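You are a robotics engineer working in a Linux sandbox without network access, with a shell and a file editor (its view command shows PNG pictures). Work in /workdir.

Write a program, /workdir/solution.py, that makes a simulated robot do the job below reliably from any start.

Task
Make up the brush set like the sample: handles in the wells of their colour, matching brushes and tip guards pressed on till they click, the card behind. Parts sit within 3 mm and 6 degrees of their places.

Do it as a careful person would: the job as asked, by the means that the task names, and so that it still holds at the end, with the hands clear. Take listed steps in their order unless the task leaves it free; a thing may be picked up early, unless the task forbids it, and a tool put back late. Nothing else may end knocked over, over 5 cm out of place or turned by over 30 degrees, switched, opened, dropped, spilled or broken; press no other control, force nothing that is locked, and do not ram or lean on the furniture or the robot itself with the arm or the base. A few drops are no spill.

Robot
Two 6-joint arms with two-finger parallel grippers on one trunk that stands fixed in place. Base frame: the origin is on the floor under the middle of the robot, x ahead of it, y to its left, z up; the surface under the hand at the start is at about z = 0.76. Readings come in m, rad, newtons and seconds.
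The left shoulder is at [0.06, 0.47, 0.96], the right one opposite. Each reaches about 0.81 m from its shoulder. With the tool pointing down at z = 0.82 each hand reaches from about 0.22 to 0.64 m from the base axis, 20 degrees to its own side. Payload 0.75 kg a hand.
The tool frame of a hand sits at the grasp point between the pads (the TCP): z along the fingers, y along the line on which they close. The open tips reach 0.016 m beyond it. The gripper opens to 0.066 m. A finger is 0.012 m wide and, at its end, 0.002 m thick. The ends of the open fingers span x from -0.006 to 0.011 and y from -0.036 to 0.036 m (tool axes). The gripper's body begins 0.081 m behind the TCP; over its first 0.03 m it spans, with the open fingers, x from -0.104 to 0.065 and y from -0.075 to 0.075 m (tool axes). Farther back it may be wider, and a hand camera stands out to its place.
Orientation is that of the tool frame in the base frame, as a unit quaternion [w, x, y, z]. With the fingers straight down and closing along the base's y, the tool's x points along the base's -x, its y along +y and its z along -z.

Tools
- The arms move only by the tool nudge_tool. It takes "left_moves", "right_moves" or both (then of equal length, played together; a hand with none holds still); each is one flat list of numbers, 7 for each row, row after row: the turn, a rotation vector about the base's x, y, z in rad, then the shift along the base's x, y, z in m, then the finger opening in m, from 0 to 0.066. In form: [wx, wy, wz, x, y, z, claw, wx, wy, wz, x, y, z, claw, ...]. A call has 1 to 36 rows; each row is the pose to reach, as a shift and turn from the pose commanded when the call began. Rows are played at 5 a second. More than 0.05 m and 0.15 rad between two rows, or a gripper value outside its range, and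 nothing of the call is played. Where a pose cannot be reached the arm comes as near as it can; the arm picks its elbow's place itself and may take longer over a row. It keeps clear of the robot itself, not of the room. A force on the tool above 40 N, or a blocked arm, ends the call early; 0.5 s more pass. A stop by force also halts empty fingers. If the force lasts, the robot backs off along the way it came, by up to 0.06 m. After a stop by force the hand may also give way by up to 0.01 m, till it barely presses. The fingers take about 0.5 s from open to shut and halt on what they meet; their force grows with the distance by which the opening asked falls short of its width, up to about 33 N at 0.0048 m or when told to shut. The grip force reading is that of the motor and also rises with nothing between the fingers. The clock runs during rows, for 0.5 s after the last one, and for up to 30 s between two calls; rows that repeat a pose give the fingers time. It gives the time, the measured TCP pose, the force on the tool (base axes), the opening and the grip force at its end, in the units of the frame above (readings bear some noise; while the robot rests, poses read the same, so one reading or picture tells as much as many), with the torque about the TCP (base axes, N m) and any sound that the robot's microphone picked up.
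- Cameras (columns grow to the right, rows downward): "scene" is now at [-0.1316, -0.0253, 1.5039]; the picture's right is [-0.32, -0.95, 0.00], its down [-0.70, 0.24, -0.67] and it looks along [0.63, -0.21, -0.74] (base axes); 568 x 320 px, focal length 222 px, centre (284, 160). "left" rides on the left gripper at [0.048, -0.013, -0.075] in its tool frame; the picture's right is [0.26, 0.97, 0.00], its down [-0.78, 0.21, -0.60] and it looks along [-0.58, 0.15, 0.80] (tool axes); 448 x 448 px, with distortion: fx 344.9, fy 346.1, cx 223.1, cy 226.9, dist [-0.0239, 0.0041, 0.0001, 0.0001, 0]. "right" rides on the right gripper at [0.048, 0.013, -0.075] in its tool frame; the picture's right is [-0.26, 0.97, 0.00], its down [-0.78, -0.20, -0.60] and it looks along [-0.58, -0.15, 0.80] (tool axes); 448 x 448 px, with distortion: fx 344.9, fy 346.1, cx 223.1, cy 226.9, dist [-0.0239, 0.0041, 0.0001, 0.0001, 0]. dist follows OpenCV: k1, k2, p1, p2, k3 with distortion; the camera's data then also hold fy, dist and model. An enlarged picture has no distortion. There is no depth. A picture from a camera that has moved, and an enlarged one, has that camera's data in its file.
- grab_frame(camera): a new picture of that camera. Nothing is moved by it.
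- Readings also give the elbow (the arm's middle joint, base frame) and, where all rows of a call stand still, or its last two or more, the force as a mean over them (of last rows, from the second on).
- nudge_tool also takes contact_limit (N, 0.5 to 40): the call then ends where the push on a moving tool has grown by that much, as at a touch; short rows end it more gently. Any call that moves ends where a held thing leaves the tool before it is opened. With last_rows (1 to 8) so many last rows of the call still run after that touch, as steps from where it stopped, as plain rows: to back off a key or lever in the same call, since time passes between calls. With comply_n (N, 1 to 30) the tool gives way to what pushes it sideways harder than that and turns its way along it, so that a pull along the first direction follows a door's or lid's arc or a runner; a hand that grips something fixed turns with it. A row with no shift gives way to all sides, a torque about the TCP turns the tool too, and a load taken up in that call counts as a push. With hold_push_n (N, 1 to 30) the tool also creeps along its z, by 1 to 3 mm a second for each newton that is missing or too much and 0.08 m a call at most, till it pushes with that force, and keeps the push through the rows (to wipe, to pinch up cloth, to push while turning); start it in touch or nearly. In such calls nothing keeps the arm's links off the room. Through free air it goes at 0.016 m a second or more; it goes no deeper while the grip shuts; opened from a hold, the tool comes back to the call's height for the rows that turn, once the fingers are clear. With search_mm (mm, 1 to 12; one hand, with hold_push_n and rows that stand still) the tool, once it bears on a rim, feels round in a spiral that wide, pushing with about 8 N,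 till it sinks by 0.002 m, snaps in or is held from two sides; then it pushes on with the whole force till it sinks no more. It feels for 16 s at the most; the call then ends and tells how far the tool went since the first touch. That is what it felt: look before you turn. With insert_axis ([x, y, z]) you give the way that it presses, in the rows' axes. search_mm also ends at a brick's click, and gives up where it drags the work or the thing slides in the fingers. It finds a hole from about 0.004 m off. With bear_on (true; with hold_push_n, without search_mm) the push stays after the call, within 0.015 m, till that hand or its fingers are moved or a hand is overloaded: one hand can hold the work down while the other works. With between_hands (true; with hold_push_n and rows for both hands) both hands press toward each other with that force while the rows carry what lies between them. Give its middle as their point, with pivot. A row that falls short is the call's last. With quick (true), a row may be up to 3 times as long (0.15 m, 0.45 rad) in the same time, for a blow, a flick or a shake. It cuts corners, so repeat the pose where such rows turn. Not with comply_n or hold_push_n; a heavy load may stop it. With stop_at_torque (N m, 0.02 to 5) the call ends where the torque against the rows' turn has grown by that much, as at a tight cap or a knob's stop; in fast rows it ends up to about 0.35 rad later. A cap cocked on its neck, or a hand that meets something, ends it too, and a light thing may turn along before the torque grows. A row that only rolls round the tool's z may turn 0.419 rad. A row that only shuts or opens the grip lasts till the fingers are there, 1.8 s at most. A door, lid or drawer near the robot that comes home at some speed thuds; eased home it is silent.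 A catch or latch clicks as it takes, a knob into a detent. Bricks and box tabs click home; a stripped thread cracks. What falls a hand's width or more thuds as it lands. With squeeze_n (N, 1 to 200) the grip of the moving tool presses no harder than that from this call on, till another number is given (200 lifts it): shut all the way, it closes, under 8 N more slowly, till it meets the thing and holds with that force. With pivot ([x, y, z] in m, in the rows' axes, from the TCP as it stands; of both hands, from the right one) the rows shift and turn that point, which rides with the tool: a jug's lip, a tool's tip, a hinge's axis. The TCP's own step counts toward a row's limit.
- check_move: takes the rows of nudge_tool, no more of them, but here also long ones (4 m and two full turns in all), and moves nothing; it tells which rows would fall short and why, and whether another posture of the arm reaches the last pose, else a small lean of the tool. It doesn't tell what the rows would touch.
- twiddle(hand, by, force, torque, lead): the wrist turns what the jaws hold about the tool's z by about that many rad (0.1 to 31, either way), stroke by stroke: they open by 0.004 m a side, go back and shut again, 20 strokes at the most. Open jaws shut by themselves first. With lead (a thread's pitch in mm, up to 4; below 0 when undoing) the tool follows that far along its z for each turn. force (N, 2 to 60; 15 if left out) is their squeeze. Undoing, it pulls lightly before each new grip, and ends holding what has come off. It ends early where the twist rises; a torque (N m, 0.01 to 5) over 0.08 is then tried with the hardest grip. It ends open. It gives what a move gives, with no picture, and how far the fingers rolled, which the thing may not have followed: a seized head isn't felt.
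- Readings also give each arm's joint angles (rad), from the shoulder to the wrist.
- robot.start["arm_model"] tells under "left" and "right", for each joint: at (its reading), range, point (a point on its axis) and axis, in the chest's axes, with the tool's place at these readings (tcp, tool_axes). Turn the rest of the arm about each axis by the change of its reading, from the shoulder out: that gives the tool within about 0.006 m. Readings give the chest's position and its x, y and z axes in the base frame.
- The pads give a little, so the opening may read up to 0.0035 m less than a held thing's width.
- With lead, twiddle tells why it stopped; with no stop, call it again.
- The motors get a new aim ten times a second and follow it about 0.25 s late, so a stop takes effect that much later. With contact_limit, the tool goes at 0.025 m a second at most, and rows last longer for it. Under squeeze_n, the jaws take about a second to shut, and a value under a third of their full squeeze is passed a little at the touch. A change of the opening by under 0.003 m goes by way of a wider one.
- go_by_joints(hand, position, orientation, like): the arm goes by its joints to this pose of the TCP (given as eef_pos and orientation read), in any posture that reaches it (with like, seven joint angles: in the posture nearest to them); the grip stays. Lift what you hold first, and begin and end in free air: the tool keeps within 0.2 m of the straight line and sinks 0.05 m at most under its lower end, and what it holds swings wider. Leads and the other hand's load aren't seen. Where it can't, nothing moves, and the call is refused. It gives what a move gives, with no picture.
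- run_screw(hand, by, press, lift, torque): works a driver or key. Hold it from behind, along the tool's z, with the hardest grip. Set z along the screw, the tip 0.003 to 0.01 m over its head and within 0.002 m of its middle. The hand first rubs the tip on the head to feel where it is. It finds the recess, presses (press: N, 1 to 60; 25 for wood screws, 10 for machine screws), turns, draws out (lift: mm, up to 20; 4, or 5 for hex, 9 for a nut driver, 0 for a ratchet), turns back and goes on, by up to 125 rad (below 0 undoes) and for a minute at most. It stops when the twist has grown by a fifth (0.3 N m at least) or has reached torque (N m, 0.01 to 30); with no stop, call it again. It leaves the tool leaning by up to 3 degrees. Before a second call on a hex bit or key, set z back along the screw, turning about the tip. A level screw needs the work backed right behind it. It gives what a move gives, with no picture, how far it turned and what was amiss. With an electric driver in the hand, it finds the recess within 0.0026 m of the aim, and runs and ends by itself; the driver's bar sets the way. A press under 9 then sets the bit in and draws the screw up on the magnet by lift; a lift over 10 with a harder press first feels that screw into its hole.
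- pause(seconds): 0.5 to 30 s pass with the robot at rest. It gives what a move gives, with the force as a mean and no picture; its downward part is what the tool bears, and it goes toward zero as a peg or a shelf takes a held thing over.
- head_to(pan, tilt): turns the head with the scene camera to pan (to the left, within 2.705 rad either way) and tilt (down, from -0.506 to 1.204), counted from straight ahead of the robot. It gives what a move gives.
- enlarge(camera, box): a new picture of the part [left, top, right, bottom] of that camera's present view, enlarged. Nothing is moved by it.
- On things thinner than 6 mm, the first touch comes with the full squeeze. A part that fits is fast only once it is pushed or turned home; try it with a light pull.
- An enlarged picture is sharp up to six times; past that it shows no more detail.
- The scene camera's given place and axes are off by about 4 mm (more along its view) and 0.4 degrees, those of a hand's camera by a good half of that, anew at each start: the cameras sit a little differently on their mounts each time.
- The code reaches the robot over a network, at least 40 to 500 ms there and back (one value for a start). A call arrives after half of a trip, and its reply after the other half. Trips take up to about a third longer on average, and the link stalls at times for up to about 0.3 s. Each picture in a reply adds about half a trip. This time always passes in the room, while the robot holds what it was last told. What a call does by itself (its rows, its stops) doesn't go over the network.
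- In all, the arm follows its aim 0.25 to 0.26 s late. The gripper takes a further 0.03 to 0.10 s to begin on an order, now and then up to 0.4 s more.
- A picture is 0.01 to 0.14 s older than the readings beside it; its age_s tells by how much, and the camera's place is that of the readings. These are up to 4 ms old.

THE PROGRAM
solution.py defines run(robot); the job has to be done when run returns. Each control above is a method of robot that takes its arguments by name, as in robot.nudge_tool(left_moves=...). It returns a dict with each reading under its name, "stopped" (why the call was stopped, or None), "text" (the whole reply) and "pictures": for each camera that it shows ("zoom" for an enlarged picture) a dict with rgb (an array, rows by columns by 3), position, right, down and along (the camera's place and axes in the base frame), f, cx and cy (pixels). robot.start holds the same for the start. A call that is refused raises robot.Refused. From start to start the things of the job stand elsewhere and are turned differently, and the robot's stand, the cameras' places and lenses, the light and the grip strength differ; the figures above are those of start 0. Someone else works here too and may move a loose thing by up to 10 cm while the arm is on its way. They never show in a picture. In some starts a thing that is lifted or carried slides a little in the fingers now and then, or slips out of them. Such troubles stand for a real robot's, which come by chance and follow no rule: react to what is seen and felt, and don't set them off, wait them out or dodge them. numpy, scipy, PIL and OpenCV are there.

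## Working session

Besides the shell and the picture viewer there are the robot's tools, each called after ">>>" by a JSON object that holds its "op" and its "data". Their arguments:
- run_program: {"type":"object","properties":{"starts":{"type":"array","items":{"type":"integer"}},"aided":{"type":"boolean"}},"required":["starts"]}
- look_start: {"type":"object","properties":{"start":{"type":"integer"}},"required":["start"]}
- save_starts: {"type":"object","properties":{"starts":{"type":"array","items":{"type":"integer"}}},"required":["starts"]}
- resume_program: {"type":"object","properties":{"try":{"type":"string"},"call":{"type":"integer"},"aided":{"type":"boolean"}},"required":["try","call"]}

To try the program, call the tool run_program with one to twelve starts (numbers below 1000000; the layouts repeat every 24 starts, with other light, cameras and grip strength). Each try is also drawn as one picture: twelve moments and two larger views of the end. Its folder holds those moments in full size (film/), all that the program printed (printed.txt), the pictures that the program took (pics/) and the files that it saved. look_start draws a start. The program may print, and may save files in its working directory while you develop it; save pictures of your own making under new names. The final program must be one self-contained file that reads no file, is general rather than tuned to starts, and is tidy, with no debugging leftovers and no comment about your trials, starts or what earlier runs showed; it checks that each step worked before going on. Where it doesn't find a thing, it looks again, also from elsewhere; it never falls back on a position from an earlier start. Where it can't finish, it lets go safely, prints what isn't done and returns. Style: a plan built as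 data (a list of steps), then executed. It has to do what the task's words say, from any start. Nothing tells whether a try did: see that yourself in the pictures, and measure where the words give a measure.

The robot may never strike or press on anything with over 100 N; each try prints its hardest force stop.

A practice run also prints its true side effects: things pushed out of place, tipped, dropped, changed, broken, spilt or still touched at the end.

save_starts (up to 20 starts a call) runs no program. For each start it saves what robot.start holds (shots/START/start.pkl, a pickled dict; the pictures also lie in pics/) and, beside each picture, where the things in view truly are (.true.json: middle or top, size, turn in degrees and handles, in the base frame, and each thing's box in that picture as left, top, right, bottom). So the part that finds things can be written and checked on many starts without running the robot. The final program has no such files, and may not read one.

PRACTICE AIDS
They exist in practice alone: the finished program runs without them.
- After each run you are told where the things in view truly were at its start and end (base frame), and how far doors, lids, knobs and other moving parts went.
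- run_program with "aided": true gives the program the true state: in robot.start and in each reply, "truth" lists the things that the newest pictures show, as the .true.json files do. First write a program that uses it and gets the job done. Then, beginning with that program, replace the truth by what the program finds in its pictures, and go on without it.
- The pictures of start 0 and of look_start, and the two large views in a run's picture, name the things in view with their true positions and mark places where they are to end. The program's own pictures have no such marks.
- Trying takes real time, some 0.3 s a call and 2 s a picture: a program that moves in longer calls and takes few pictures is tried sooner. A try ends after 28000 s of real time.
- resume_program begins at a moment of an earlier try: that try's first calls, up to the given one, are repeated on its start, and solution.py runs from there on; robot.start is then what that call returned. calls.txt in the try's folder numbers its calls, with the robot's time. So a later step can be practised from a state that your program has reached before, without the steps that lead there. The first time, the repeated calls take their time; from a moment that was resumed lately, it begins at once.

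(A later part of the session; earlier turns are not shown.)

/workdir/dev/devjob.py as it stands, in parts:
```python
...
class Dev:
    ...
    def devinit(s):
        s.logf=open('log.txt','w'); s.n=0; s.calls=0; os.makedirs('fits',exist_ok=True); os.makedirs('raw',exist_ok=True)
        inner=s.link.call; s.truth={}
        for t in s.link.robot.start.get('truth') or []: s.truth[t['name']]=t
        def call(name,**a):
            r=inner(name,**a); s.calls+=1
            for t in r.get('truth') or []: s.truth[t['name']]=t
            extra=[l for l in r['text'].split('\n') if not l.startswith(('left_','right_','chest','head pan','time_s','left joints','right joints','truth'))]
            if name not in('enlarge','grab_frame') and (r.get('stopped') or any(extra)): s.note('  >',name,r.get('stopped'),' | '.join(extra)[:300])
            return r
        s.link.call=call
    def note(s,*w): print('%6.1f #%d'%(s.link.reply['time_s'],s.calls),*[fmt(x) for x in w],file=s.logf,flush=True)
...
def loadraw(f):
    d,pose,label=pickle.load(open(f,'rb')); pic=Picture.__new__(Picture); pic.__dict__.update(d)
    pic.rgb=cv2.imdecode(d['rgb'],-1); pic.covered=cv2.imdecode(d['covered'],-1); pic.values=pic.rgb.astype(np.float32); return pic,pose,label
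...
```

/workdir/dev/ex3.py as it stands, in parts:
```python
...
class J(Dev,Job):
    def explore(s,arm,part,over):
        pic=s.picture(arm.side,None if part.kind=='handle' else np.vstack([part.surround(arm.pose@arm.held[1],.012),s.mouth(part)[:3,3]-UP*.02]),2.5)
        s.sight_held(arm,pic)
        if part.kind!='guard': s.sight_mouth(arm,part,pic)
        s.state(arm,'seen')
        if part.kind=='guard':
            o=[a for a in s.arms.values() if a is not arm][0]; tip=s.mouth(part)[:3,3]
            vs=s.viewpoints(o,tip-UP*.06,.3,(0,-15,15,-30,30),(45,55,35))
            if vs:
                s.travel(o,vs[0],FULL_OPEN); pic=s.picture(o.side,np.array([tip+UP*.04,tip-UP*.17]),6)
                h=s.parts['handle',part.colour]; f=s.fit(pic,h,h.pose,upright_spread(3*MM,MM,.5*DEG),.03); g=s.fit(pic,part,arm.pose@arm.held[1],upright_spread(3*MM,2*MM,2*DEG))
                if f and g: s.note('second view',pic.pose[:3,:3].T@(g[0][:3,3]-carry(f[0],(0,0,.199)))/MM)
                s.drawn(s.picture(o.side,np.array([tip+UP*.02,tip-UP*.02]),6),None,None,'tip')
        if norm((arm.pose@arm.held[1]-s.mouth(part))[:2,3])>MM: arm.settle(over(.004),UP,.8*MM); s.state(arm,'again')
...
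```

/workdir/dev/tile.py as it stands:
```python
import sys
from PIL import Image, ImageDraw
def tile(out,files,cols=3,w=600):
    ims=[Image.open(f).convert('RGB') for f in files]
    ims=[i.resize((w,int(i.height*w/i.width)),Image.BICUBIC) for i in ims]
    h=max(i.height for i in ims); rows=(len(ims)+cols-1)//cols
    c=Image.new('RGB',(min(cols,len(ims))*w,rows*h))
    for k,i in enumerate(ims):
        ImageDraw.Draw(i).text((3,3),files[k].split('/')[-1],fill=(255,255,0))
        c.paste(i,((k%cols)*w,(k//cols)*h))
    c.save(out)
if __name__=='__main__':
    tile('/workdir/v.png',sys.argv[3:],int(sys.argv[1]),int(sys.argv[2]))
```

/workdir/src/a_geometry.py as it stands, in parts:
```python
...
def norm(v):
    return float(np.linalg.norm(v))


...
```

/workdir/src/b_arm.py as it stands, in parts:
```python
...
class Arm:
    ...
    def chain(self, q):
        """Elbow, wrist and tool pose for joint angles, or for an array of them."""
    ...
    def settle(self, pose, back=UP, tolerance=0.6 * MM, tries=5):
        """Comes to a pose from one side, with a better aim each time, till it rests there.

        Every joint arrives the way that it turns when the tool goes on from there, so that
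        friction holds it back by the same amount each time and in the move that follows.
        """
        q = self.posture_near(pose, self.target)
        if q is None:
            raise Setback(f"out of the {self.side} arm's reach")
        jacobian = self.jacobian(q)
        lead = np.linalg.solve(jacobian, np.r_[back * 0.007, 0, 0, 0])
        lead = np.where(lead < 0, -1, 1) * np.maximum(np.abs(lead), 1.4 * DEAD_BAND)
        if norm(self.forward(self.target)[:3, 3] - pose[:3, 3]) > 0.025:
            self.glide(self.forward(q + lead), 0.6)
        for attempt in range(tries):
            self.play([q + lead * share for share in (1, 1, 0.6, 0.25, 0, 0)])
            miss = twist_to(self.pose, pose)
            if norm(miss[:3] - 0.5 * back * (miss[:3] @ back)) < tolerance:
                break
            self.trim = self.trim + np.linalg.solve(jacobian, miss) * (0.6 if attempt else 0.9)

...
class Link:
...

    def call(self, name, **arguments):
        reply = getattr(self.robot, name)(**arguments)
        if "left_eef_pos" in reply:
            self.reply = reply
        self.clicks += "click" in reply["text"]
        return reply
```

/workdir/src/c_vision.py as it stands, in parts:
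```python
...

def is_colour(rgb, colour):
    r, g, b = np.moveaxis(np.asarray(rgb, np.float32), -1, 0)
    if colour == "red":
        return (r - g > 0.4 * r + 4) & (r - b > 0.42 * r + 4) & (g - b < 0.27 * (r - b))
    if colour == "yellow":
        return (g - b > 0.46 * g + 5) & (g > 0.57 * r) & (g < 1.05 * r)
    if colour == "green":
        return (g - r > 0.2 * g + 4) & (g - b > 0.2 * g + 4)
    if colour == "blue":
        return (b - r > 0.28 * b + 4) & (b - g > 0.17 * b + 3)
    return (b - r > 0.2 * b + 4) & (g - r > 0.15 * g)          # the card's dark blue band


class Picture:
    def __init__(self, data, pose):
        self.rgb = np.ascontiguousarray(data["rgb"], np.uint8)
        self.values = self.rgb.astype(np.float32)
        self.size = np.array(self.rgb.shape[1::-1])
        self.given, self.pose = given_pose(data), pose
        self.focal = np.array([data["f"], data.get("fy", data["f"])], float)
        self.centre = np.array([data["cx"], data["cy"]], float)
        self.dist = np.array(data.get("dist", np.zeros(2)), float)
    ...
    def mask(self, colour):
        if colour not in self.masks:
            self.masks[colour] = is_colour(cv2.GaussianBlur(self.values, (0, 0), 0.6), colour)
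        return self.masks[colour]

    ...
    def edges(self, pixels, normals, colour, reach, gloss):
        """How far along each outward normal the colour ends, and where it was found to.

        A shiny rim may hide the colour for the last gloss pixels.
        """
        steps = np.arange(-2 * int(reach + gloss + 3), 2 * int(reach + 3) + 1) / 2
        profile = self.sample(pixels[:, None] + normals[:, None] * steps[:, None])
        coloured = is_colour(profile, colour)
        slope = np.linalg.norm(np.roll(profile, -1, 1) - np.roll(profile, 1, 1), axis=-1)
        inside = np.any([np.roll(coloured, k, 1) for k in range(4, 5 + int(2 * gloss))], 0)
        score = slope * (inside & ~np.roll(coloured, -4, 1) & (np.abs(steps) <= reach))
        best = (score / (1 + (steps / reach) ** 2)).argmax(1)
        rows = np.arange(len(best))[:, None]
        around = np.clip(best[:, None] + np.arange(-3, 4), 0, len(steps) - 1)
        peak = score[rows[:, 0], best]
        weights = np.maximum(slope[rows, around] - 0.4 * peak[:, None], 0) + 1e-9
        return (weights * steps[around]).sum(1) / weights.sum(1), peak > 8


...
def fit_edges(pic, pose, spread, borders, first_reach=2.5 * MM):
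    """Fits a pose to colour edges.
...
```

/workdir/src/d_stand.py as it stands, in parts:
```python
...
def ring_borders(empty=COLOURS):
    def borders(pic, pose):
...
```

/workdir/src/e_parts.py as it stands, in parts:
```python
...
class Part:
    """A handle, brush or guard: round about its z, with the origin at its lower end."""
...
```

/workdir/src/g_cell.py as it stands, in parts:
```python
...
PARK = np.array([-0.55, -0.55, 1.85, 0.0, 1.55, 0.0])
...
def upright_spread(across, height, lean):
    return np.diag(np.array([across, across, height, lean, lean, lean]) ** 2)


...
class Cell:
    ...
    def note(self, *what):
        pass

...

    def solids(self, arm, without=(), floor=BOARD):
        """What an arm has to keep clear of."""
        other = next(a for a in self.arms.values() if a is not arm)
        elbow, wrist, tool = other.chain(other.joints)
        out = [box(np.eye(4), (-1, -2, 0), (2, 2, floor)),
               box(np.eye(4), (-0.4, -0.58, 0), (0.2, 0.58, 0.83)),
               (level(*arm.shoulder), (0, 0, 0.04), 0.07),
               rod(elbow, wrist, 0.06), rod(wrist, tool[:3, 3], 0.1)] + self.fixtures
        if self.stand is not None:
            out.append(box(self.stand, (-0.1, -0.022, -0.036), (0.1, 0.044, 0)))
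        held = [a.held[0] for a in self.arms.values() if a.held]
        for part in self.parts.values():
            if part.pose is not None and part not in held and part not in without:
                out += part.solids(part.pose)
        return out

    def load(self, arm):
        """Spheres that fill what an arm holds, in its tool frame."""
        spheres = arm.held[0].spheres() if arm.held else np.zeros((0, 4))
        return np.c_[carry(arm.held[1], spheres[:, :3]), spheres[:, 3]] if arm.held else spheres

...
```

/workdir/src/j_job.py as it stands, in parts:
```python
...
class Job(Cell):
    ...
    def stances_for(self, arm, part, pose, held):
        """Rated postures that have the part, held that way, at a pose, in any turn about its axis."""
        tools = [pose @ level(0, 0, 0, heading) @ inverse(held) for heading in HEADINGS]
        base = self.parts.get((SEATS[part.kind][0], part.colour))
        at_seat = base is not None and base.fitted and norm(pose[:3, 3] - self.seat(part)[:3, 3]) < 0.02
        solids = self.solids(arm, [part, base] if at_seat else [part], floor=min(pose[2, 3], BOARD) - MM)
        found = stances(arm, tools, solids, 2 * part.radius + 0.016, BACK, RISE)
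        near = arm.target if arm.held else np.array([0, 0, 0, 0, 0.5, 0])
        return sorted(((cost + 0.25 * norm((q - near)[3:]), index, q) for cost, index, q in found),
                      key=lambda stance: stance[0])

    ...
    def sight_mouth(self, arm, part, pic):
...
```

```bash
cd /workdir; cat > dev/ed.py <<'E'
def sub(f,a,b,n=1):
    f='/workdir/'+f; s=open(f).read(); assert a in s,(f,a); open(f,'w').write(s.replace(a,b) if n==0 else s.replace(a,b,n))
def between(f,a,b,new):
    f='/workdir/'+f; s=open(f).read(); i=s.index(a); j=s.index(b,i+1) if b else len(s); open(f,'w').write(s[:i]+new+s[j:])
E
cat > dev/refit.py <<'E'
from ex3 import *
import glob
def shares():
    out={}
    for f in sorted(glob.glob('/workdir/runs/011*/raw/*.pkl')):
        pic,pose,label=loadraw(f); w=label.split()
        if w[0]=='stand': p,_,s=fit_edges(pic,pose,upright_spread(3*MM,MM,.4*DEG),ring_borders(),5*MM)
        elif len(w)==3: p,_,s=fit_edges(pic,pose,upright_spread(2*MM,MM,DEG),Part(w[1],w[0]).borders())
        else: continue
        out[f]=(label,s,p)
    return out
if __name__=='__main__': pickle.dump(shares(),open(sys.argv[1],'wb'))
E
cd dev; python3 refit.py /tmp/a.pkl; python3 - <<'E'
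from ed import *
between('src/c_vision.py','def is_colour','class Picture','''def vividness(rgb, colour):
    """How strongly pixels show a colour; above 1 they have it for sure."""
    r, g, b = np.moveaxis(np.asarray(rgb, np.float32), -1, 0)
    if colour == "red":
        return np.minimum((r - g) / (0.4 * r + 4), (r - b) / (0.42 * r + 4)) * (g - b < 0.27 * (r - b))
    if colour == "yellow":
        return (g - b) / (0.46 * g + 5) * ((g > 0.57 * r) & (g < 1.05 * r))
    if colour == "green":
        return np.minimum(g - r, g - b) / (0.2 * g + 4)
    if colour == "blue":
        return np.minimum((b - r) / (0.28 * b + 4), (b - g) / (0.17 * b + 3))
    return np.minimum((b - r) / (0.2 * b + 4), (g - r) / (0.15 * g + 1))      # the card's dark blue band


''')
sub('src/c_vision.py','is_colour(cv2.GaussianBlur(self.values, (0, 0), 0.6), colour)','vividness(cv2.GaussianBlur(self.values, (0, 0), 0.6), colour) > 1')
sub('src/c_vision.py','''        coloured = is_colour(profile, colour)
''','''        vivid = vividness(profile, colour)
        coloured = vivid > np.clip(0.7 * np.percentile(vivid, 90, axis=1, keepdims=True), 0.6, 1)
''')
sub('src/g_cell.py','''    def solids(self, arm, without=(), floor=BOARD):
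        """What an arm has to keep clear of."""
        other = next(a for a in self.arms.values() if a is not arm)
        elbow, wrist, tool = other.chain(other.joints)
''','''    def other(self, arm):
        return next(a for a in self.arms.values() if a is not arm)

    def solids(self, arm, without=(), floor=BOARD, other_at=None):
        """What an arm has to keep clear of, with the other arm as it is or in a given posture."""
        other = self.other(arm)
        elbow, wrist, tool = other.chain(other.joints if other_at is None else other_at)
''')
sub('src/j_job.py','floor=min(pose[2, 3], BOARD) - MM)','min(pose[2, 3], BOARD) - MM, PARK)')
sub('src/j_job.py','next(a for a in self.arms.values() if a is not arm)','self.other(arm)')
sub('src/b_arm.py','''            if norm(miss[:3] - 0.5 * back''','''            self.link.trace("settle", self.side, attempt, -miss[:3] / MM, (self.joints - q) * 1e3, self.trim * 1e3, np.sign(lead))
            if norm(miss[:3] - 0.7 * back''')
sub('src/b_arm.py','''    def call(self, name''','''    def trace(self, *what):
        pass

    def call(self, name''')
sub('dev/devjob.py','s.link.call=call','s.link.call=call; s.link.trace=s.note')
sub('dev/ex3.py',"        if part.kind!='guard': s.sight_mouth(arm,part,pic)\n","""        if part.kind=='brush':
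            try: s.sight_mouth(arm,part,pic)
            except Setback as e: s.note(e)
""")
E
python3 refit.py /tmp/b.pkl; python3 - <<'E'
from ex3 import *
a,b=(pickle.load(open(f'/tmp/{n}.pkl','rb')) for n in 'ab')
d=np.array([b[k][1]-a[k][1] for k in a]); print(len(d),np.percentile(d,[0,5,25,50,75,95,100]))
for k in a:
    if abs(b[k][1]-a[k][1])>.12 or norm(a[k][2][:3,3]-b[k][2][:3,3])>.7*MM: print(k[14:],a[k][0],'%.2f %.2f'%(a[k][1],b[k][1]),(b[k][2]-a[k][2])[:3,3]/MM)
E
```

```text
145 [-0.0439  0.      0.      0.0061  0.0314  0.2814  0.6548]
011_start0/raw/011.pkl stand 1.2 0.53 1.00 [0.0238 0.049  0.0241]
011_start0/raw/012.pkl blue handle 0.74 0.69 0.97 [-0.1512  0.1443  0.2439]
011_start0/raw/013.pkl blue handle 0.52 0.53 0.99 [-0.085   0.3519 -0.0295]
011_start0/raw/023.pkl yellow handle 0.77 0.78 0.98 [-0.4815  0.4464  1.5029]
011_start0/raw/036.pkl red handle 0.77 0.75 0.98 [-0.2534  0.415   1.0186]
011_start3/raw/011.pkl blue handle 0.82 0.73 0.98 [ 0.0194 -0.0455  0.0413]
011_start3/raw/012.pkl blue handle 0.66 0.58 0.88 [-0.4219  0.7961  0.0086]
011_start3/raw/019.pkl yellow handle 0.77 0.75 0.93 [ 0.0361 -0.0259 -0.0021]
011_start3/raw/020.pkl yellow handle 0.77 0.80 0.76 [-0.1005  0.1357  1.746 ]
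011_start3/raw/027.pkl green handle 0.87 0.76 0.94 [-0.1272  0.2976  0.0012]
011_start3/raw/028.pkl green handle 0.63 0.55 0.83 [-0.0606  0.1728  0.0326]
011_start3/raw/034.pkl green handle 0.64 0.45 0.58 [ 0.0198 -0.0016 -0.0323]
011_start3/raw/049.pkl stand 0.69 0.69 1.00 [-0.0301  0.199   0.1219]
011_start5/raw/011.pkl green handle 0.77 0.60 0.81 [-0.7925 -0.6774  1.1703]
011_start5/raw/012.pkl green handle 0.70 0.55 0.74 [-0.3198 -0.2525  0.6089]
011_start5/raw/013.pkl green handle 0.67 0.67 0.96 [ 0.1372 -0.0109 -0.1816]
011_start5/raw/039.pkl stand 0.25 0.22 0.88 [0.0416 0.2183 0.3901]
011_start7/raw/012.pkl green handle 0.68 0.54 0.75 [0.4003 0.2759 0.0815]
011_start7/raw/013.pkl green handle 0.66 0.53 0.68 [0.0636 0.0109 0.2988]
011_start7/raw/014.pkl green handle 0.64 0.64 0.93 [ 0.1245 -0.0144 -0.1801]
011_start7/raw/022.pkl red handle 0.87 0.87 0.99 [-0.0252 -0.021   0.0059]
```

>>> {"op": "run_program", "data": {"starts": [0,3,5,7], "aided": true}}

```text
start 0: the program ran to its end; ended at 274 s after 171 calls; force stops 0; side effects: none; picture: runs/012_start0/film.png
truly, at the start (base frame, m): empty brush stand middle [0.407, -0.146, 0.778], turned 155.0 degrees; red handle middle [0.454, 0.103, 0.809], turned -90.0 degrees; yellow handle middle [0.455, 0.211, 0.809], turned -90.0 degrees; green handle middle [0.454, 0.049, 0.809], turned -90.0 degrees; blue handle middle [0.455, 0.157, 0.809], turned -90.0 degrees; header card middle [0.501, -0.406, 0.826], turned -82.0 degrees; thin nylon brush middle [0.389, -0.394, 0.837], turned -82.0 degrees; red tip guard middle [0.365, 0.065, 0.777], turned 93.0 degrees; slim nylon brush middle [0.403, -0.501, 0.837], turned -82.0 degrees; yellow tip guard middle [0.379, 0.172, 0.777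], turned -46.0 degrees; medium nylon brush middle [0.381, -0.341, 0.837], turned -82.0 degrees; green tip guard middle [0.36, 0.212, 0.777], turned -90.0 degrees; thick nylon brush middle [0.396, -0.448, 0.837], turned -82.0 degrees; blue tip guard middle [0.359, 0.104, 0.777], turned -90.0 degrees; brush board middle [0.442, -0.414, 0.772], turned -82.0 degrees; handle board middle [0.409, 0.13, 0.77], turned -90.0 degrees
truly, at the end (base frame, m): empty brush stand middle [0.408, -0.146, 0.778], turned 155.0 degrees; red handle middle [0.478, -0.167, 0.808], turned -75.0 degrees; yellow handle middle [0.434, -0.147, 0.808], turned 156.0 degrees; green handle middle [0.39, -0.127, 0.808], turned -170.0 degrees; blue handle middle [0.347, -0.106, 0.808], turned -60.0 degrees; header card middle [0.502, -0.406, 0.826], turned -82.0 degrees; thin nylon brush middle [0.389, -0.394, 0.837], turned -82.0 degrees; slim nylon brush middle [0.403, -0.501, 0.837], turned -82.0 degrees; yellow tip guard middle [0.375, 0.171, 0.777], turned -47.0 degrees; medium nylon brush middle [0.363, -0.203, 0.789], turned 145.0 degrees; green tip guard middle [0.356, 0.21, 0.777], turned -90.0 degrees; thick nylon brush middle [0.396, -0.448, 0.837], turned -82.0 degrees; bench drawer middle [0.408, -0.07, 0.669], slid to 0.0 (shut 0.0, open 0.25); brush board middle [0.442, -0.414, 0.772], turned -82.0 degrees; dotted arm cloth middle [0.61, -0.292, 0.766], its own corners [[0.547, -0.159, 0.763], [0.575, -0.431, 0.763], [0.58, -0.432, 0.769], [0.553, -0.161, 0.769]], 53% lying open; handle board middle [0.405, 0.129, 0.77], turned -90.0 degrees
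truly, parts that move: bench drawer slides from 0 (shut) to 250 (open) mm: 0 at the start, 0 to 0 on the way, 0 at the end; black feeder lever turns from 0 (shut) to 8 (open) degrees: -0 at the start, -0 to -0 on the way, -0 at the end
~~~~~~~~~~~^^^^^^^^^^^^^^^^^^^
  File "/workdir/src/j_job.py", line 176, in insert
    self.sight(arm, part, 0)
    ~~~~~~~~~~^^^^^^^^^^^^^^
  File "/workdir/src/g_cell.py", line 91, in sight
    raise Setback(f"the {part.name} is not where it was")
core.Setback: the green brush is not where it was

start 3: the program ran to its end; ended at 292 s after 175 calls; force stops 0; side effects: bs brush blue is still touched; picture: runs/012_start3/film.png
truly, at the start (base frame, m): empty brush stand middle [0.418, -0.089, 0.778], turned -172.0 degrees; red handle middle [0.478, 0.121, 0.809], turned -86.0 degrees; yellow handle middle [0.47, 0.229, 0.809], turned -86.0 degrees; green handle middle [0.482, 0.067, 0.809], turned -86.0 degrees; blue handle middle [0.474, 0.175, 0.809], turned -86.0 degrees; header card middle [0.497, -0.35, 0.826], turned -85.0 degrees; thin nylon brush middle [0.385, -0.333, 0.837], turned -85.0 degrees; red tip guard middle [0.393, 0.073, 0.777], turned -53.0 degrees; slim nylon brush middle [0.395, -0.44, 0.837], turned -85.0 degrees; yellow tip guard middle [0.379, 0.168, 0.777], turned -86.0 degrees; medium nylon brush middle [0.381, -0.279, 0.837], turned -85.0 degrees; green tip guard middle [0.375, 0.238, 0.777], turned -48.0 degrees; thick nylon brush middle [0.39, -0.387, 0.837], turned -85.0 degrees; blue tip guard middle [0.374, 0.104, 0.777], turned 12.0 degrees; handle board middle [0.431, 0.145, 0.77], turned -86.0 degrees; brush board middle [0.438, -0.355, 0.772], turned -85.0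 degrees
truly, at the end (base frame, m): empty brush stand middle [0.418, -0.089, 0.778], turned -172.0 degrees; red handle middle [0.488, -0.068, 0.808], turned -157.0 degrees; yellow handle middle [0.44, -0.075, 0.808], turned -78.0 degrees; green handle middle [0.393, -0.082, 0.808], turned -127.0 degrees; blue handle middle [0.346, -0.087, 0.808], turned -89.0 degrees; header card middle [0.509, -0.348, 0.826], turned -84.0 degrees; thin nylon brush middle [0.393, -0.333, 0.837], turned -82.0 degrees; slim nylon brush middle [0.404, -0.44, 0.837], turned -81.0 degrees; medium nylon brush middle [0.388, -0.279, 0.837], turned -83.0 degrees; thick nylon brush middle [0.404, -0.387, 0.837], turned -82.0 degrees; brush board middle [0.446, -0.355, 0.772], turned -84.0 degrees; dotted arm cloth middle [0.61, -0.292, 0.766], its own corners [[0.547, -0.159, 0.763], [0.575, -0.431, 0.763], [0.58, -0.432, 0.769], [0.553, -0.161, 0.769]], 53% lying open; hairpin wire middle [0.689, -0.278, 0.76], turned -81.0 degrees; hairpin wire middle [0.69, -0.271, 0.762], turned -83.0 degrees; hairpin wire middle [0.694, -0.27, 0.763], turned -81.0 degrees; hairpin wire middle [0.702, -0.281, 0.767], turned -82.0 degrees
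truly, parts that move: bench drawer slides from 0 (shut) to 250 (open) mm: 0 at the start, 0 to 0 on the way, 0 at the end; black feeder lever turns from 0 (shut) to 8 (open) degrees: -0 at the start, -0 to -0 on the way, -0 at the end
m, part, q)
    ~~~~~~~~~^^^^^^^^^^^^^^
  File "/workdir/src/j_job.py", line 83, in take
    self.sight_held(arm)
    ~~~~~~~~~~~~~~~^^^^^
  File "/workdir/src/g_cell.py", line 99, in sight_held
    raise Setback(f"the {part.name} is not in the hand")
core.Setback: the blue brush is not in the hand

start 5: the program ran to its end; ended at 259 s after 167 calls; force stops 0; side effects: none; picture: runs/012_start5/film.png
truly, at the start (base frame, m): empty brush stand middle [0.421, -0.129, 0.778], turned -170.0 degrees; red handle middle [0.467, 0.075, 0.809], turned -82.0 degrees; yellow handle middle [0.452, 0.182, 0.809], turned -82.0 degrees; green handle middle [0.474, 0.022, 0.809], turned -82.0 degrees; blue handle middle [0.459, 0.129, 0.809], turned -82.0 degrees; header card middle [0.511, -0.381, 0.826], turned -89.0 degrees; thin nylon brush middle [0.401, -0.355, 0.837], turned -89.0 degrees; red tip guard middle [0.38, 0.009, 0.777], turned -82.0 degrees; slim nylon brush middle [0.402, -0.463, 0.837], turned -89.0 degrees; yellow tip guard middle [0.365, 0.116, 0.777], turned -82.0 degrees; medium nylon brush middle [0.401, -0.301, 0.837], turned -89.0 degrees; green tip guard middle [0.376, 0.175, 0.777], turned 27.0 degrees; thick nylon brush middle [0.402, -0.409, 0.837], turned -89.0 degrees; blue tip guard middle [0.373, 0.062, 0.777], turned -82.0 degrees; handle board middle [0.418, 0.096, 0.77], turned -82.0 degrees; brush board middle [0.452, -0.382, 0.772], turned -89.0 degrees
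truly, at the end (base frame, m): empty brush stand middle [0.421, -0.129, 0.778], turned -170.0 degrees; red handle middle [0.49, -0.104, 0.808], turned -120.0 degrees; yellow handle middle [0.443, -0.113, 0.808], turned -151.0 degrees; green handle middle [0.395, -0.122, 0.808], turned -50.0 degrees; blue handle middle [0.347, -0.131, 0.808], turned -158.0 degrees; header card middle [0.512, -0.381, 0.826], turned -89.0 degrees; thin nylon brush middle [0.402, -0.355, 0.837], turned -89.0 degrees; slim nylon brush middle [0.403, -0.463, 0.837], turned -89.0 degrees; medium nylon brush middle [0.401, -0.301, 0.837], turned -89.0 degrees; thick nylon brush middle [0.347, -0.131, 0.902], turned -56.0 degrees; bench drawer middle [0.408, -0.07, 0.669], slid to 0.0 (shut 0.0, open 0.25); brush board middle [0.452, -0.382, 0.772], turned -89.0 degrees; handle board middle [0.413, 0.097, 0.77], turned -81.0 degrees; dotted arm cloth middle [0.61, -0.292, 0.766], its own corners [[0.547, -0.159, 0.763], [0.575, -0.431, 0.763], [0.58, -0.432, 0.769], [0.553, -0.161, 0.769]], 53% lying open; half-bald tube brush middle [0.61, 0.015, 0.768], turned -90.0 degrees; hairpin wire middle [0.69, -0.271, 0.762], turned -83.0 degrees
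truly, parts that move: bench drawer slides from 0 (shut) to 250 (open) mm: 0 at the start, 0 to 0 on the way, 0 at the end; black feeder lever turns from 0 (shut) to 8 (open) degrees: -0 at the start, -0 to -0 on the way, -0 at the end
~~~~~~^^^^^^^^^^^^^^^^^^^^^^^^^^^^^^^^^^^^^
  File "/workdir/src/b_arm.py", line 149, in play
    raise Stopped(f"the {self.side} arm was stopped: {why}")
core.Stopped: the right arm was stopped: stopped in row 3 (right hand): the held thing left the tool; the commanded pose is now the measured one

start 7: the program ran to its end; ended at 390 s after 238 calls; force stops 0; side effects: bs handle blue is still touched; picture: runs/012_start7/film.png
truly, at the start (base frame, m): empty brush stand middle [0.434, -0.14, 0.778], turned 123.0 degrees; red handle middle [0.452, 0.087, 0.809], turned -90.0 degrees; yellow handle middle [0.452, 0.195, 0.809], turned -90.0 degrees; green handle middle [0.452, 0.033, 0.809], turned -90.0 degrees; blue handle middle [0.452, 0.141, 0.809], turned -90.0 degrees; header card middle [0.486, -0.44, 0.826], turned -96.0 degrees; thin nylon brush middle [0.379, -0.402, 0.837], turned -96.0 degrees; red tip guard middle [0.357, 0.033, 0.777], turned -90.0 degrees; slim nylon brush middle [0.368, -0.509, 0.837], turned -96.0 degrees; yellow tip guard middle [0.357, 0.141, 0.777], turned -90.0 degrees; medium nylon brush middle [0.384, -0.348, 0.837], turned -96.0 degrees; green tip guard middle [0.371, 0.203, 0.777], turned 126.0 degrees; thick nylon brush middle [0.374, -0.456, 0.837], turned -96.0 degrees; blue tip guard middle [0.357, 0.087, 0.777], turned -90.0 degrees; handle board middle [0.407, 0.114, 0.77], turned -90.0 degrees; brush board middle [0.426, -0.434, 0.772], turned -96.0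 degrees
truly, at the end (base frame, m): empty brush stand middle [0.434, -0.14, 0.778], turned 123.0 degrees; red handle middle [0.482, -0.195, 0.808], turned -148.0 degrees; yellow handle middle [0.456, -0.155, 0.808], turned -47.0 degrees; green handle middle [0.43, -0.114, 0.808], turned -99.0 degrees; blue handle middle [0.403, -0.074, 0.808], turned -55.0 degrees; header card middle [0.487, -0.438, 0.826], turned -96.0 degrees; thin nylon brush middle [0.482, -0.195, 0.901], turned -14.0 degrees; medium nylon brush middle [0.43, -0.114, 0.902], turned -43.0 degrees; thick nylon brush middle [0.488, -0.063, 0.789], turned -18.0 degrees; bench drawer middle [0.408, -0.07, 0.669], slid to 0.0 (shut 0.0, open 0.25); handle board middle [0.405, 0.115, 0.77], turned -90.0 degrees; half-bald tube brush middle [0.61, 0.015, 0.768], turned -90.0 degrees; dotted arm cloth middle [0.61, -0.292, 0.766], its own corners [[0.547, -0.159, 0.763], [0.575, -0.431, 0.763], [0.58, -0.432, 0.769], [0.553, -0.161, 0.769]], 53% lying open; hairpin wire middle [0.69, -0.271, 0.762], turned -83.0 degrees; brush board middle [0.428, -0.431, 0.772], turned -96.0 degrees; hairpin wire middle [0.696, -0.266, 0.764], turned -84.0 degrees
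truly, parts that move: bench drawer slides from 0 (shut) to 250 (open) mm: 0 at the start, 0 to 0 on the way, 0 at the end; black feeder lever turns from 0 (shut) to 8 (open) degrees: -0 at the start, -0 to -0 on the way, -0 at the end
~~~~~~^^^^^^^^^^^^^^^^^^^^^^^^^^^^^^^^^^^^^
  File "/workdir/src/b_arm.py", line 149, in play
    raise Stopped(f"the {self.side} arm was stopped: {why}")
core.Stopped: the right arm was stopped: stopped in row 3 (right hand): the held thing left the tool; the commanded pose is now the measured one
```

```bash
cd /workdir; for s in 5 0; do echo == $s; sed -n '/plan .* brush/,$p' runs/012_start$s/log.txt | grep -v "^ *File\|^    \|view \|settle" | cut -c1-190 | head -32; done
```

```text
== 5
 218.8 #141 plan blue brush right 1.527 [0.5,0.4,2.7,0.7,-0.9,-0.1]
 227.0 #143 sight blue brush [0.3917,-0.4033,0.7711] [-10.3,5.7,1.1,0.0,-0.3,-0.0]
 232.0 #147 sight blue brush [0.3927,-0.4033,0.7703] [1.0,0.0,-0.8,0.1,-0.1,-0.1]
 233.6 #148   at err [-0.7,-0.3,-0.8,0.2,0.0,-0.3] w31.5 F [-2.1,-0.9,4.7] 
 235.0 #149   shut err [0.7,0.4,-0.0,0.1,-0.2,-0.1] w12.5 F [-2.3,0.8,4.6] 
 236.8 #150   up err [1.2,-0.9,0.1,0.3,-0.3,-0.5] w12.5 F [3.4,1.8,-6.0] 
 236.8 #151 held blue brush [-0.7,-0.0,1.4,0.3,0.4,-0.5] 0.0125
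 242.5 #153 held blue brush [-0.7,0.5,0.7,-0.2,0.5,0.2] 0.0125
 242.5 #153 sight blue handle [0.3416,-0.1263,0.7689] [-3.2,1.2,1.5,-0.1,-0.1,-0.0]
 246.2 #155   over err [0.4,0.3,-0.1,0.0,0.1,-0.0] w12.5 F [1.0,0.8,1.5] off [0.3,0.3,3.8]
 246.2 #156 held blue brush [-0.2,-0.2,-1.2,0.1,0.8,-0.3] 0.0125
 246.2 #156 sight blue handle [0.3425,-0.1266,0.7684] [0.9,-0.3,-0.5,0.0,0.1,0.0]
 246.2 #156   seen err [0.4,0.3,-0.1,0.0,0.1,-0.0] w12.5 F [1.0,0.8,1.5] off [-1.4,0.0,5.2]
 250.1 #158   again err [-0.1,-0.3,0.0,-0.0,-0.1,0.0] w12.5 F [-0.3,0.3,2.2] off [-0.0,-0.3,4.0]
 251.9 #159   entered err [1.4,1.6,6.7,0.4,-1.2,0.3] w12.5 F [0.3,-0.3,10.9] off [2.0,1.9,-1.1]
 253.1 #160   down err [3.0,3.1,13.1,0.9,-2.0,0.2] w12.5 F [-1.4,-3.5,16.4] off [4.1,3.6,-1.5]
 254.3 #161   press 8 err [1.4,3.0,10.5,1.3,-1.4,-0.2] w12.5 F [-2.1,-1.5,21.2] off [2.2,3.7,-4.2]
 255.5 #162   press 14 err [-2.7,1.9,5.9,1.0,-0.3,-0.3] w12.5 F [-3.4,-1.3,24.0] off [-2.5,2.4,-9.0]
 256.7 #163   press 20 err [-3.9,1.3,5.1,1.3,0.2,-0.8] w12.5 F [-3.3,-1.0,29.8] off [-4.0,2.0,-9.9]
 258.2 #164   > nudge_tool stopped in row 3 (right hand): the held thing left the tool; the commanded pose is now the measured one stopped in row 3 (right hand): the held thing left the tool
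 258.2 #164 Traceback (most recent call last):
core.Stopped: the right arm was stopped: stopped in row 3 (right hand): the held thing left the tool; the commanded pose is now the measured one

== 0
 229.8 #141 plan green brush right 1.806 [1.0,0.6,2.4,1.6,-1.1,-0.2]
 238.6 #143 sight green brush [0.3837,-0.3329,0.7684] [2.7,8.1,-1.6,0.6,-0.2,-0.0]
 241.7 #146 sight green brush [0.3844,-0.3328,0.7684] [0.7,0.1,0.1,-0.0,0.5,0.2]
 243.1 #147   at err [-0.8,-0.3,-0.4,0.3,0.2,0.1] w31.4 F [-2.2,-1.7,2.8] 
 244.9 #148   shut err [-0.1,-0.0,-0.5,0.2,0.2,-0.0] w12.5 F [-3.6,-2.1,3.7] 
 246.5 #149   up err [-0.5,-0.8,-0.1,-0.0,0.2,-0.3] w12.5 F [2.7,2.5,-4.8] 
 246.5 #150 held green brush [-1.9,0.8,1.8,0.6,0.1,-1.3] 0.0125
 253.1 #152 held green brush [0.6,-0.9,0.2,-0.1,1.0,0.4] 0.0124
 253.1 #152 sight green handle [0.3976,-0.1221,0.7677] [-0.6,0.9,0.0,-0.0,0.0,-0.0]
 260.1 #156   over err [0.0,-0.4,-1.3,-0.1,-0.1,-0.0] w12.4 F [0.9,0.1,2.2] off [0.1,-0.5,2.7]
 260.1 #157 held green brush [-0.4,-0.1,-0.4,-0.1,0.5,0.2] 0.0124
 260.1 #157 sight green handle [0.3974,-0.1218,0.7686] [-0.2,0.3,0.9,0.2,0.2,0.0]
 260.1 #157   seen err [0.0,-0.4,-1.3,-0.1,-0.1,-0.0] w12.4 F [0.9,0.1,2.2] off [0.1,-0.7,2.3]
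 261.9 #158   entered err [1.9,1.0,6.2,0.8,-0.5,-0.2] w12.4 F [0.4,0.1,9.7] off [2.2,1.3,-1.6]
 263.0 #159   down err [3.0,2.1,12.6,1.5,-1.3,-0.2] w12.4 F [-2.5,-2.6,14.2] off [3.7,2.8,-2.0]
 264.2 #160   press 8 err [2.8,2.1,12.2,1.4,-1.5,0.1] w12.4 F [-2.7,-1.1,19.7] off [3.5,2.8,-2.4]
 265.4 #161   press 14 err [2.4,1.4,10.2,1.0,-1.4,0.1] w12.6 F [-0.1,-0.7,21.9] off [3.1,1.9,-4.5]
 266.6 #162   press 20 err [-0.7,-3.1,0.5,-0.4,-0.3,0.2] w12.5 F [-3.2,-5.4,29.7] off [-0.5,-3.3,-14.5]
 267.8 #163   press 26 err [-1.0,-3.5,0.2,-0.3,-0.2,0.4] w12.5 F [-4.8,-5.5,36.9] off [-1.0,-3.6,-14.8]
 269.8 #164   eased err [-0.4,-2.3,0.8,0.3,0.1,0.0] w12.4 F [-4.9,-4.3,6.5] off [-0.4,-2.2,-14.2]
 273.6 #168 Traceback (most recent call last):
core.Setback: the green brush is not where it was
```

```bash
cd /workdir; for s in 7; do echo == $s; sed -n '/plan .* brush/,$p' runs/012_start$s/log.txt | grep -v "^ *File\|^    \|view \|settle\| held \| at \|shut\| up " | cut -c1-170 | head -52; done; grep -l . runs/012_start7/fits/* | tail -1; python3 dev/tile.py 3 560 $(ls runs/012_start0/fits/*.jpg | tail -12 | head -9)
```

```text
== 7
 251.2 #151 plan green brush right 1.592 [0.9,0.6,2.4,1.5,-1.1,-0.2]
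 260.6 #153 sight green brush [0.3869,-0.3460,0.7666] [2.9,2.0,-3.4,-0.2,0.7,0.0]
 265.7 #157 sight green brush [0.3872,-0.3467,0.7680] [0.3,-0.7,1.4,0.7,0.4,0.0]
 274.4 #163 sight green handle [0.4340,-0.1099,0.7678] [2.3,0.9,-0.1,0.1,0.1,0.0]
 280.1 #166   over err [0.5,-0.4,-0.8,0.1,-0.2,-0.1] w12.6 F [0.1,0.5,2.7] off [0.6,-0.4,3.3]
 280.1 #167 sight green handle [0.4328,-0.1100,0.7678] [-1.2,-0.1,0.0,0.0,-0.0,-0.0]
 280.1 #167   seen err [0.5,-0.4,-0.8,0.1,-0.2,-0.1] w12.6 F [0.1,0.5,2.7] off [1.7,-0.3,3.0]
 282.3 #168   again err [-0.6,-0.3,-0.9,-0.0,0.0,-0.1] w12.6 F [1.0,0.4,1.5] off [-0.7,-0.4,3.1]
 284.1 #169   entered err [-0.9,0.2,-0.7,-0.2,-0.2,0.1] w12.6 F [-0.1,0.0,3.8] off [-0.8,0.2,-8.7]
 285.4 #170   down err [0.2,0.5,3.5,0.1,-0.7,-0.1] w12.6 F [0.2,-1.4,6.4] off [0.6,0.5,-11.4]
 286.6 #171   press 8 err [0.9,-0.9,0.4,0.4,-0.2,-0.4] w12.8 F [1.4,-0.9,12.7] off [1.0,-0.8,-14.5]
 287.8 #172   press 14 err [0.8,-1.5,-0.0,0.6,0.1,-1.0] w12.8 F [2.6,1.0,18.1] off [0.8,-1.3,-15.0]
 289.1 #173   press 20 err [0.9,-2.6,0.2,0.8,0.4,-1.4] w12.8 F [4.1,1.6,23.9] off [0.7,-2.3,-14.8]
 290.3 #174   press 26 err [0.9,-2.6,0.2,1.0,0.6,-1.6] w12.8 F [5.8,3.0,30.3] off [0.6,-2.2,-14.8]
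 292.3 #175   eased err [0.8,-0.5,0.6,0.2,-0.4,-0.2] w12.8 F [0.2,0.7,4.4] off [1.0,-0.5,-14.3]
 296.2 #179 sight green brush [0.4329,-0.1114,0.8338] [-0.4,-0.5,0.3,0.5,-0.1,-0.0]
 296.2 #179 fitted green brush [0.5,-1.1,1.0,-0.1,-1.1,59.8]
 296.2 #179 CHECKPOINT brush
 296.2 #179 plan red brush right 1.817 [0.8,0.5,2.5,1.4,-1.1,-0.1]
 300.9 #181 sight red brush [0.3799,-0.4000,0.7678] [0.9,2.0,-2.2,-0.6,-0.0,0.0]
 306.1 #185 sight red brush [0.3814,-0.3996,0.7680] [1.5,0.4,0.3,0.1,0.1,0.1]
 316.5 #191 sight red handle [0.4843,-0.1914,0.7680] [1.7,0.5,-1.0,0.2,0.2,-0.0]
 324.2 #195   over err [0.1,0.7,1.1,-0.1,-0.1,0.1] w12.8 F [1.1,0.4,1.9] off [0.1,0.7,5.1]
 324.2 #196 sight red handle [0.4838,-0.1917,0.7679] [-0.4,-0.3,-0.0,-0.0,0.0,-0.0]
 324.2 #196   seen err [0.1,0.7,1.1,-0.1,-0.1,0.1] w12.8 F [1.1,0.4,1.9] off [-2.0,-0.8,4.9]
 333.7 #201   again err [1.3,-0.6,0.4,-0.3,-0.0,-0.3] w12.8 F [1.8,-0.3,2.9] off [1.3,-0.8,4.4]
 335.4 #202   entered err [-0.9,-0.4,0.1,-0.1,0.0,-0.0] w12.8 F [1.4,0.5,1.8] off [-0.9,-0.5,-7.9]
 336.6 #203   down err [-0.9,-0.0,1.0,0.4,-0.1,0.1] w12.8 F [-0.4,-0.9,5.1] off [-0.8,0.2,-13.9]
 337.9 #204   > nudge_tool None heard: snap
 337.9 #204   press 8 err [-0.7,-0.7,-0.2,0.1,-0.2,0.0] w12.8 F [1.3,0.7,11.0] off [-0.6,-0.7,-15.1]
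 339.1 #205   press 14 err [-1.4,-1.0,-0.5,0.0,-0.4,0.6] w12.8 F [3.2,1.8,17.1] off [-1.2,-0.9,-15.4]
 340.4 #206   press 20 err [-1.3,-1.4,-0.9,-0.2,-0.3,0.4] w12.8 F [0.7,-0.7,24.9] off [-1.2,-1.5,-15.9]
 341.6 #207   press 26 err [-1.6,-1.3,-0.8,-0.3,-0.3,0.8] w12.8 F [2.4,2.5,30.3] off [-1.5,-1.4,-15.8]
 343.6 #208   eased err [-0.5,-1.7,-0.6,0.3,0.1,-0.1] w12.8 F [-0.9,-0.9,2.6] off [-0.5,-1.6,-15.6]
 347.5 #212 sight red brush [0.4819,-0.1932,0.8331] [-0.9,0.2,0.7,-0.0,-0.3,-0.0]
 347.5 #212 fitted red brush [-1.5,-1.4,0.1,-0.9,-0.5,129.9]
 347.5 #212 CHECKPOINT brush
 347.5 #212 plan blue brush right 1.574 [0.5,0.4,2.7,1.1,-0.9,-0.1]
 353.8 #214 sight blue brush [0.3685,-0.4461,0.7699] [-5.5,9.9,-0.1,-0.3,-0.2,0.0]
 360.8 #219 sight blue brush [0.3695,-0.4466,0.7687] [1.0,-0.6,-1.2,-0.1,-0.3,0.1]
 373.0 #225 sight blue handle [0.4042,-0.0692,0.7688] [0.0,0.4,-0.3,0.0,-0.0,-0.0]
 382.6 #230   over err [-0.5,0.1,0.5,-0.2,-0.2,-0.0] w12.5 F [-0.5,0.2,3.7] off [-0.5,-0.0,4.5]
 382.6 #231 sight blue handle [0.4054,-0.0705,0.7682] [1.2,-1.3,-0.6,0.1,0.1,0.0]
 382.6 #231   seen err [-0.5,0.1,0.5,-0.2,-0.2,-0.0] w12.5 F [-0.5,0.2,3.7] off [-2.6,1.5,5.5]
 384.7 #232   again err [-0.5,0.6,-0.5,-0.1,-0.1,0.0] w12.5 F [1.2,2.8,1.2] off [-0.5,0.5,3.5]
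 386.4 #233   entered err [1.6,1.8,7.2,-0.0,-1.0,0.3] w12.5 F [-1.2,-1.1,8.7] off [2.2,1.9,-0.6]
 387.6 #234   down err [4.4,1.1,12.2,0.1,-1.7,0.1] w12.5 F [-1.4,-1.9,13.0] off [5.4,1.1,-2.5]
 389.1 #235 Traceback (most recent call last):

runs/012_start7/fits/070.jpg
```

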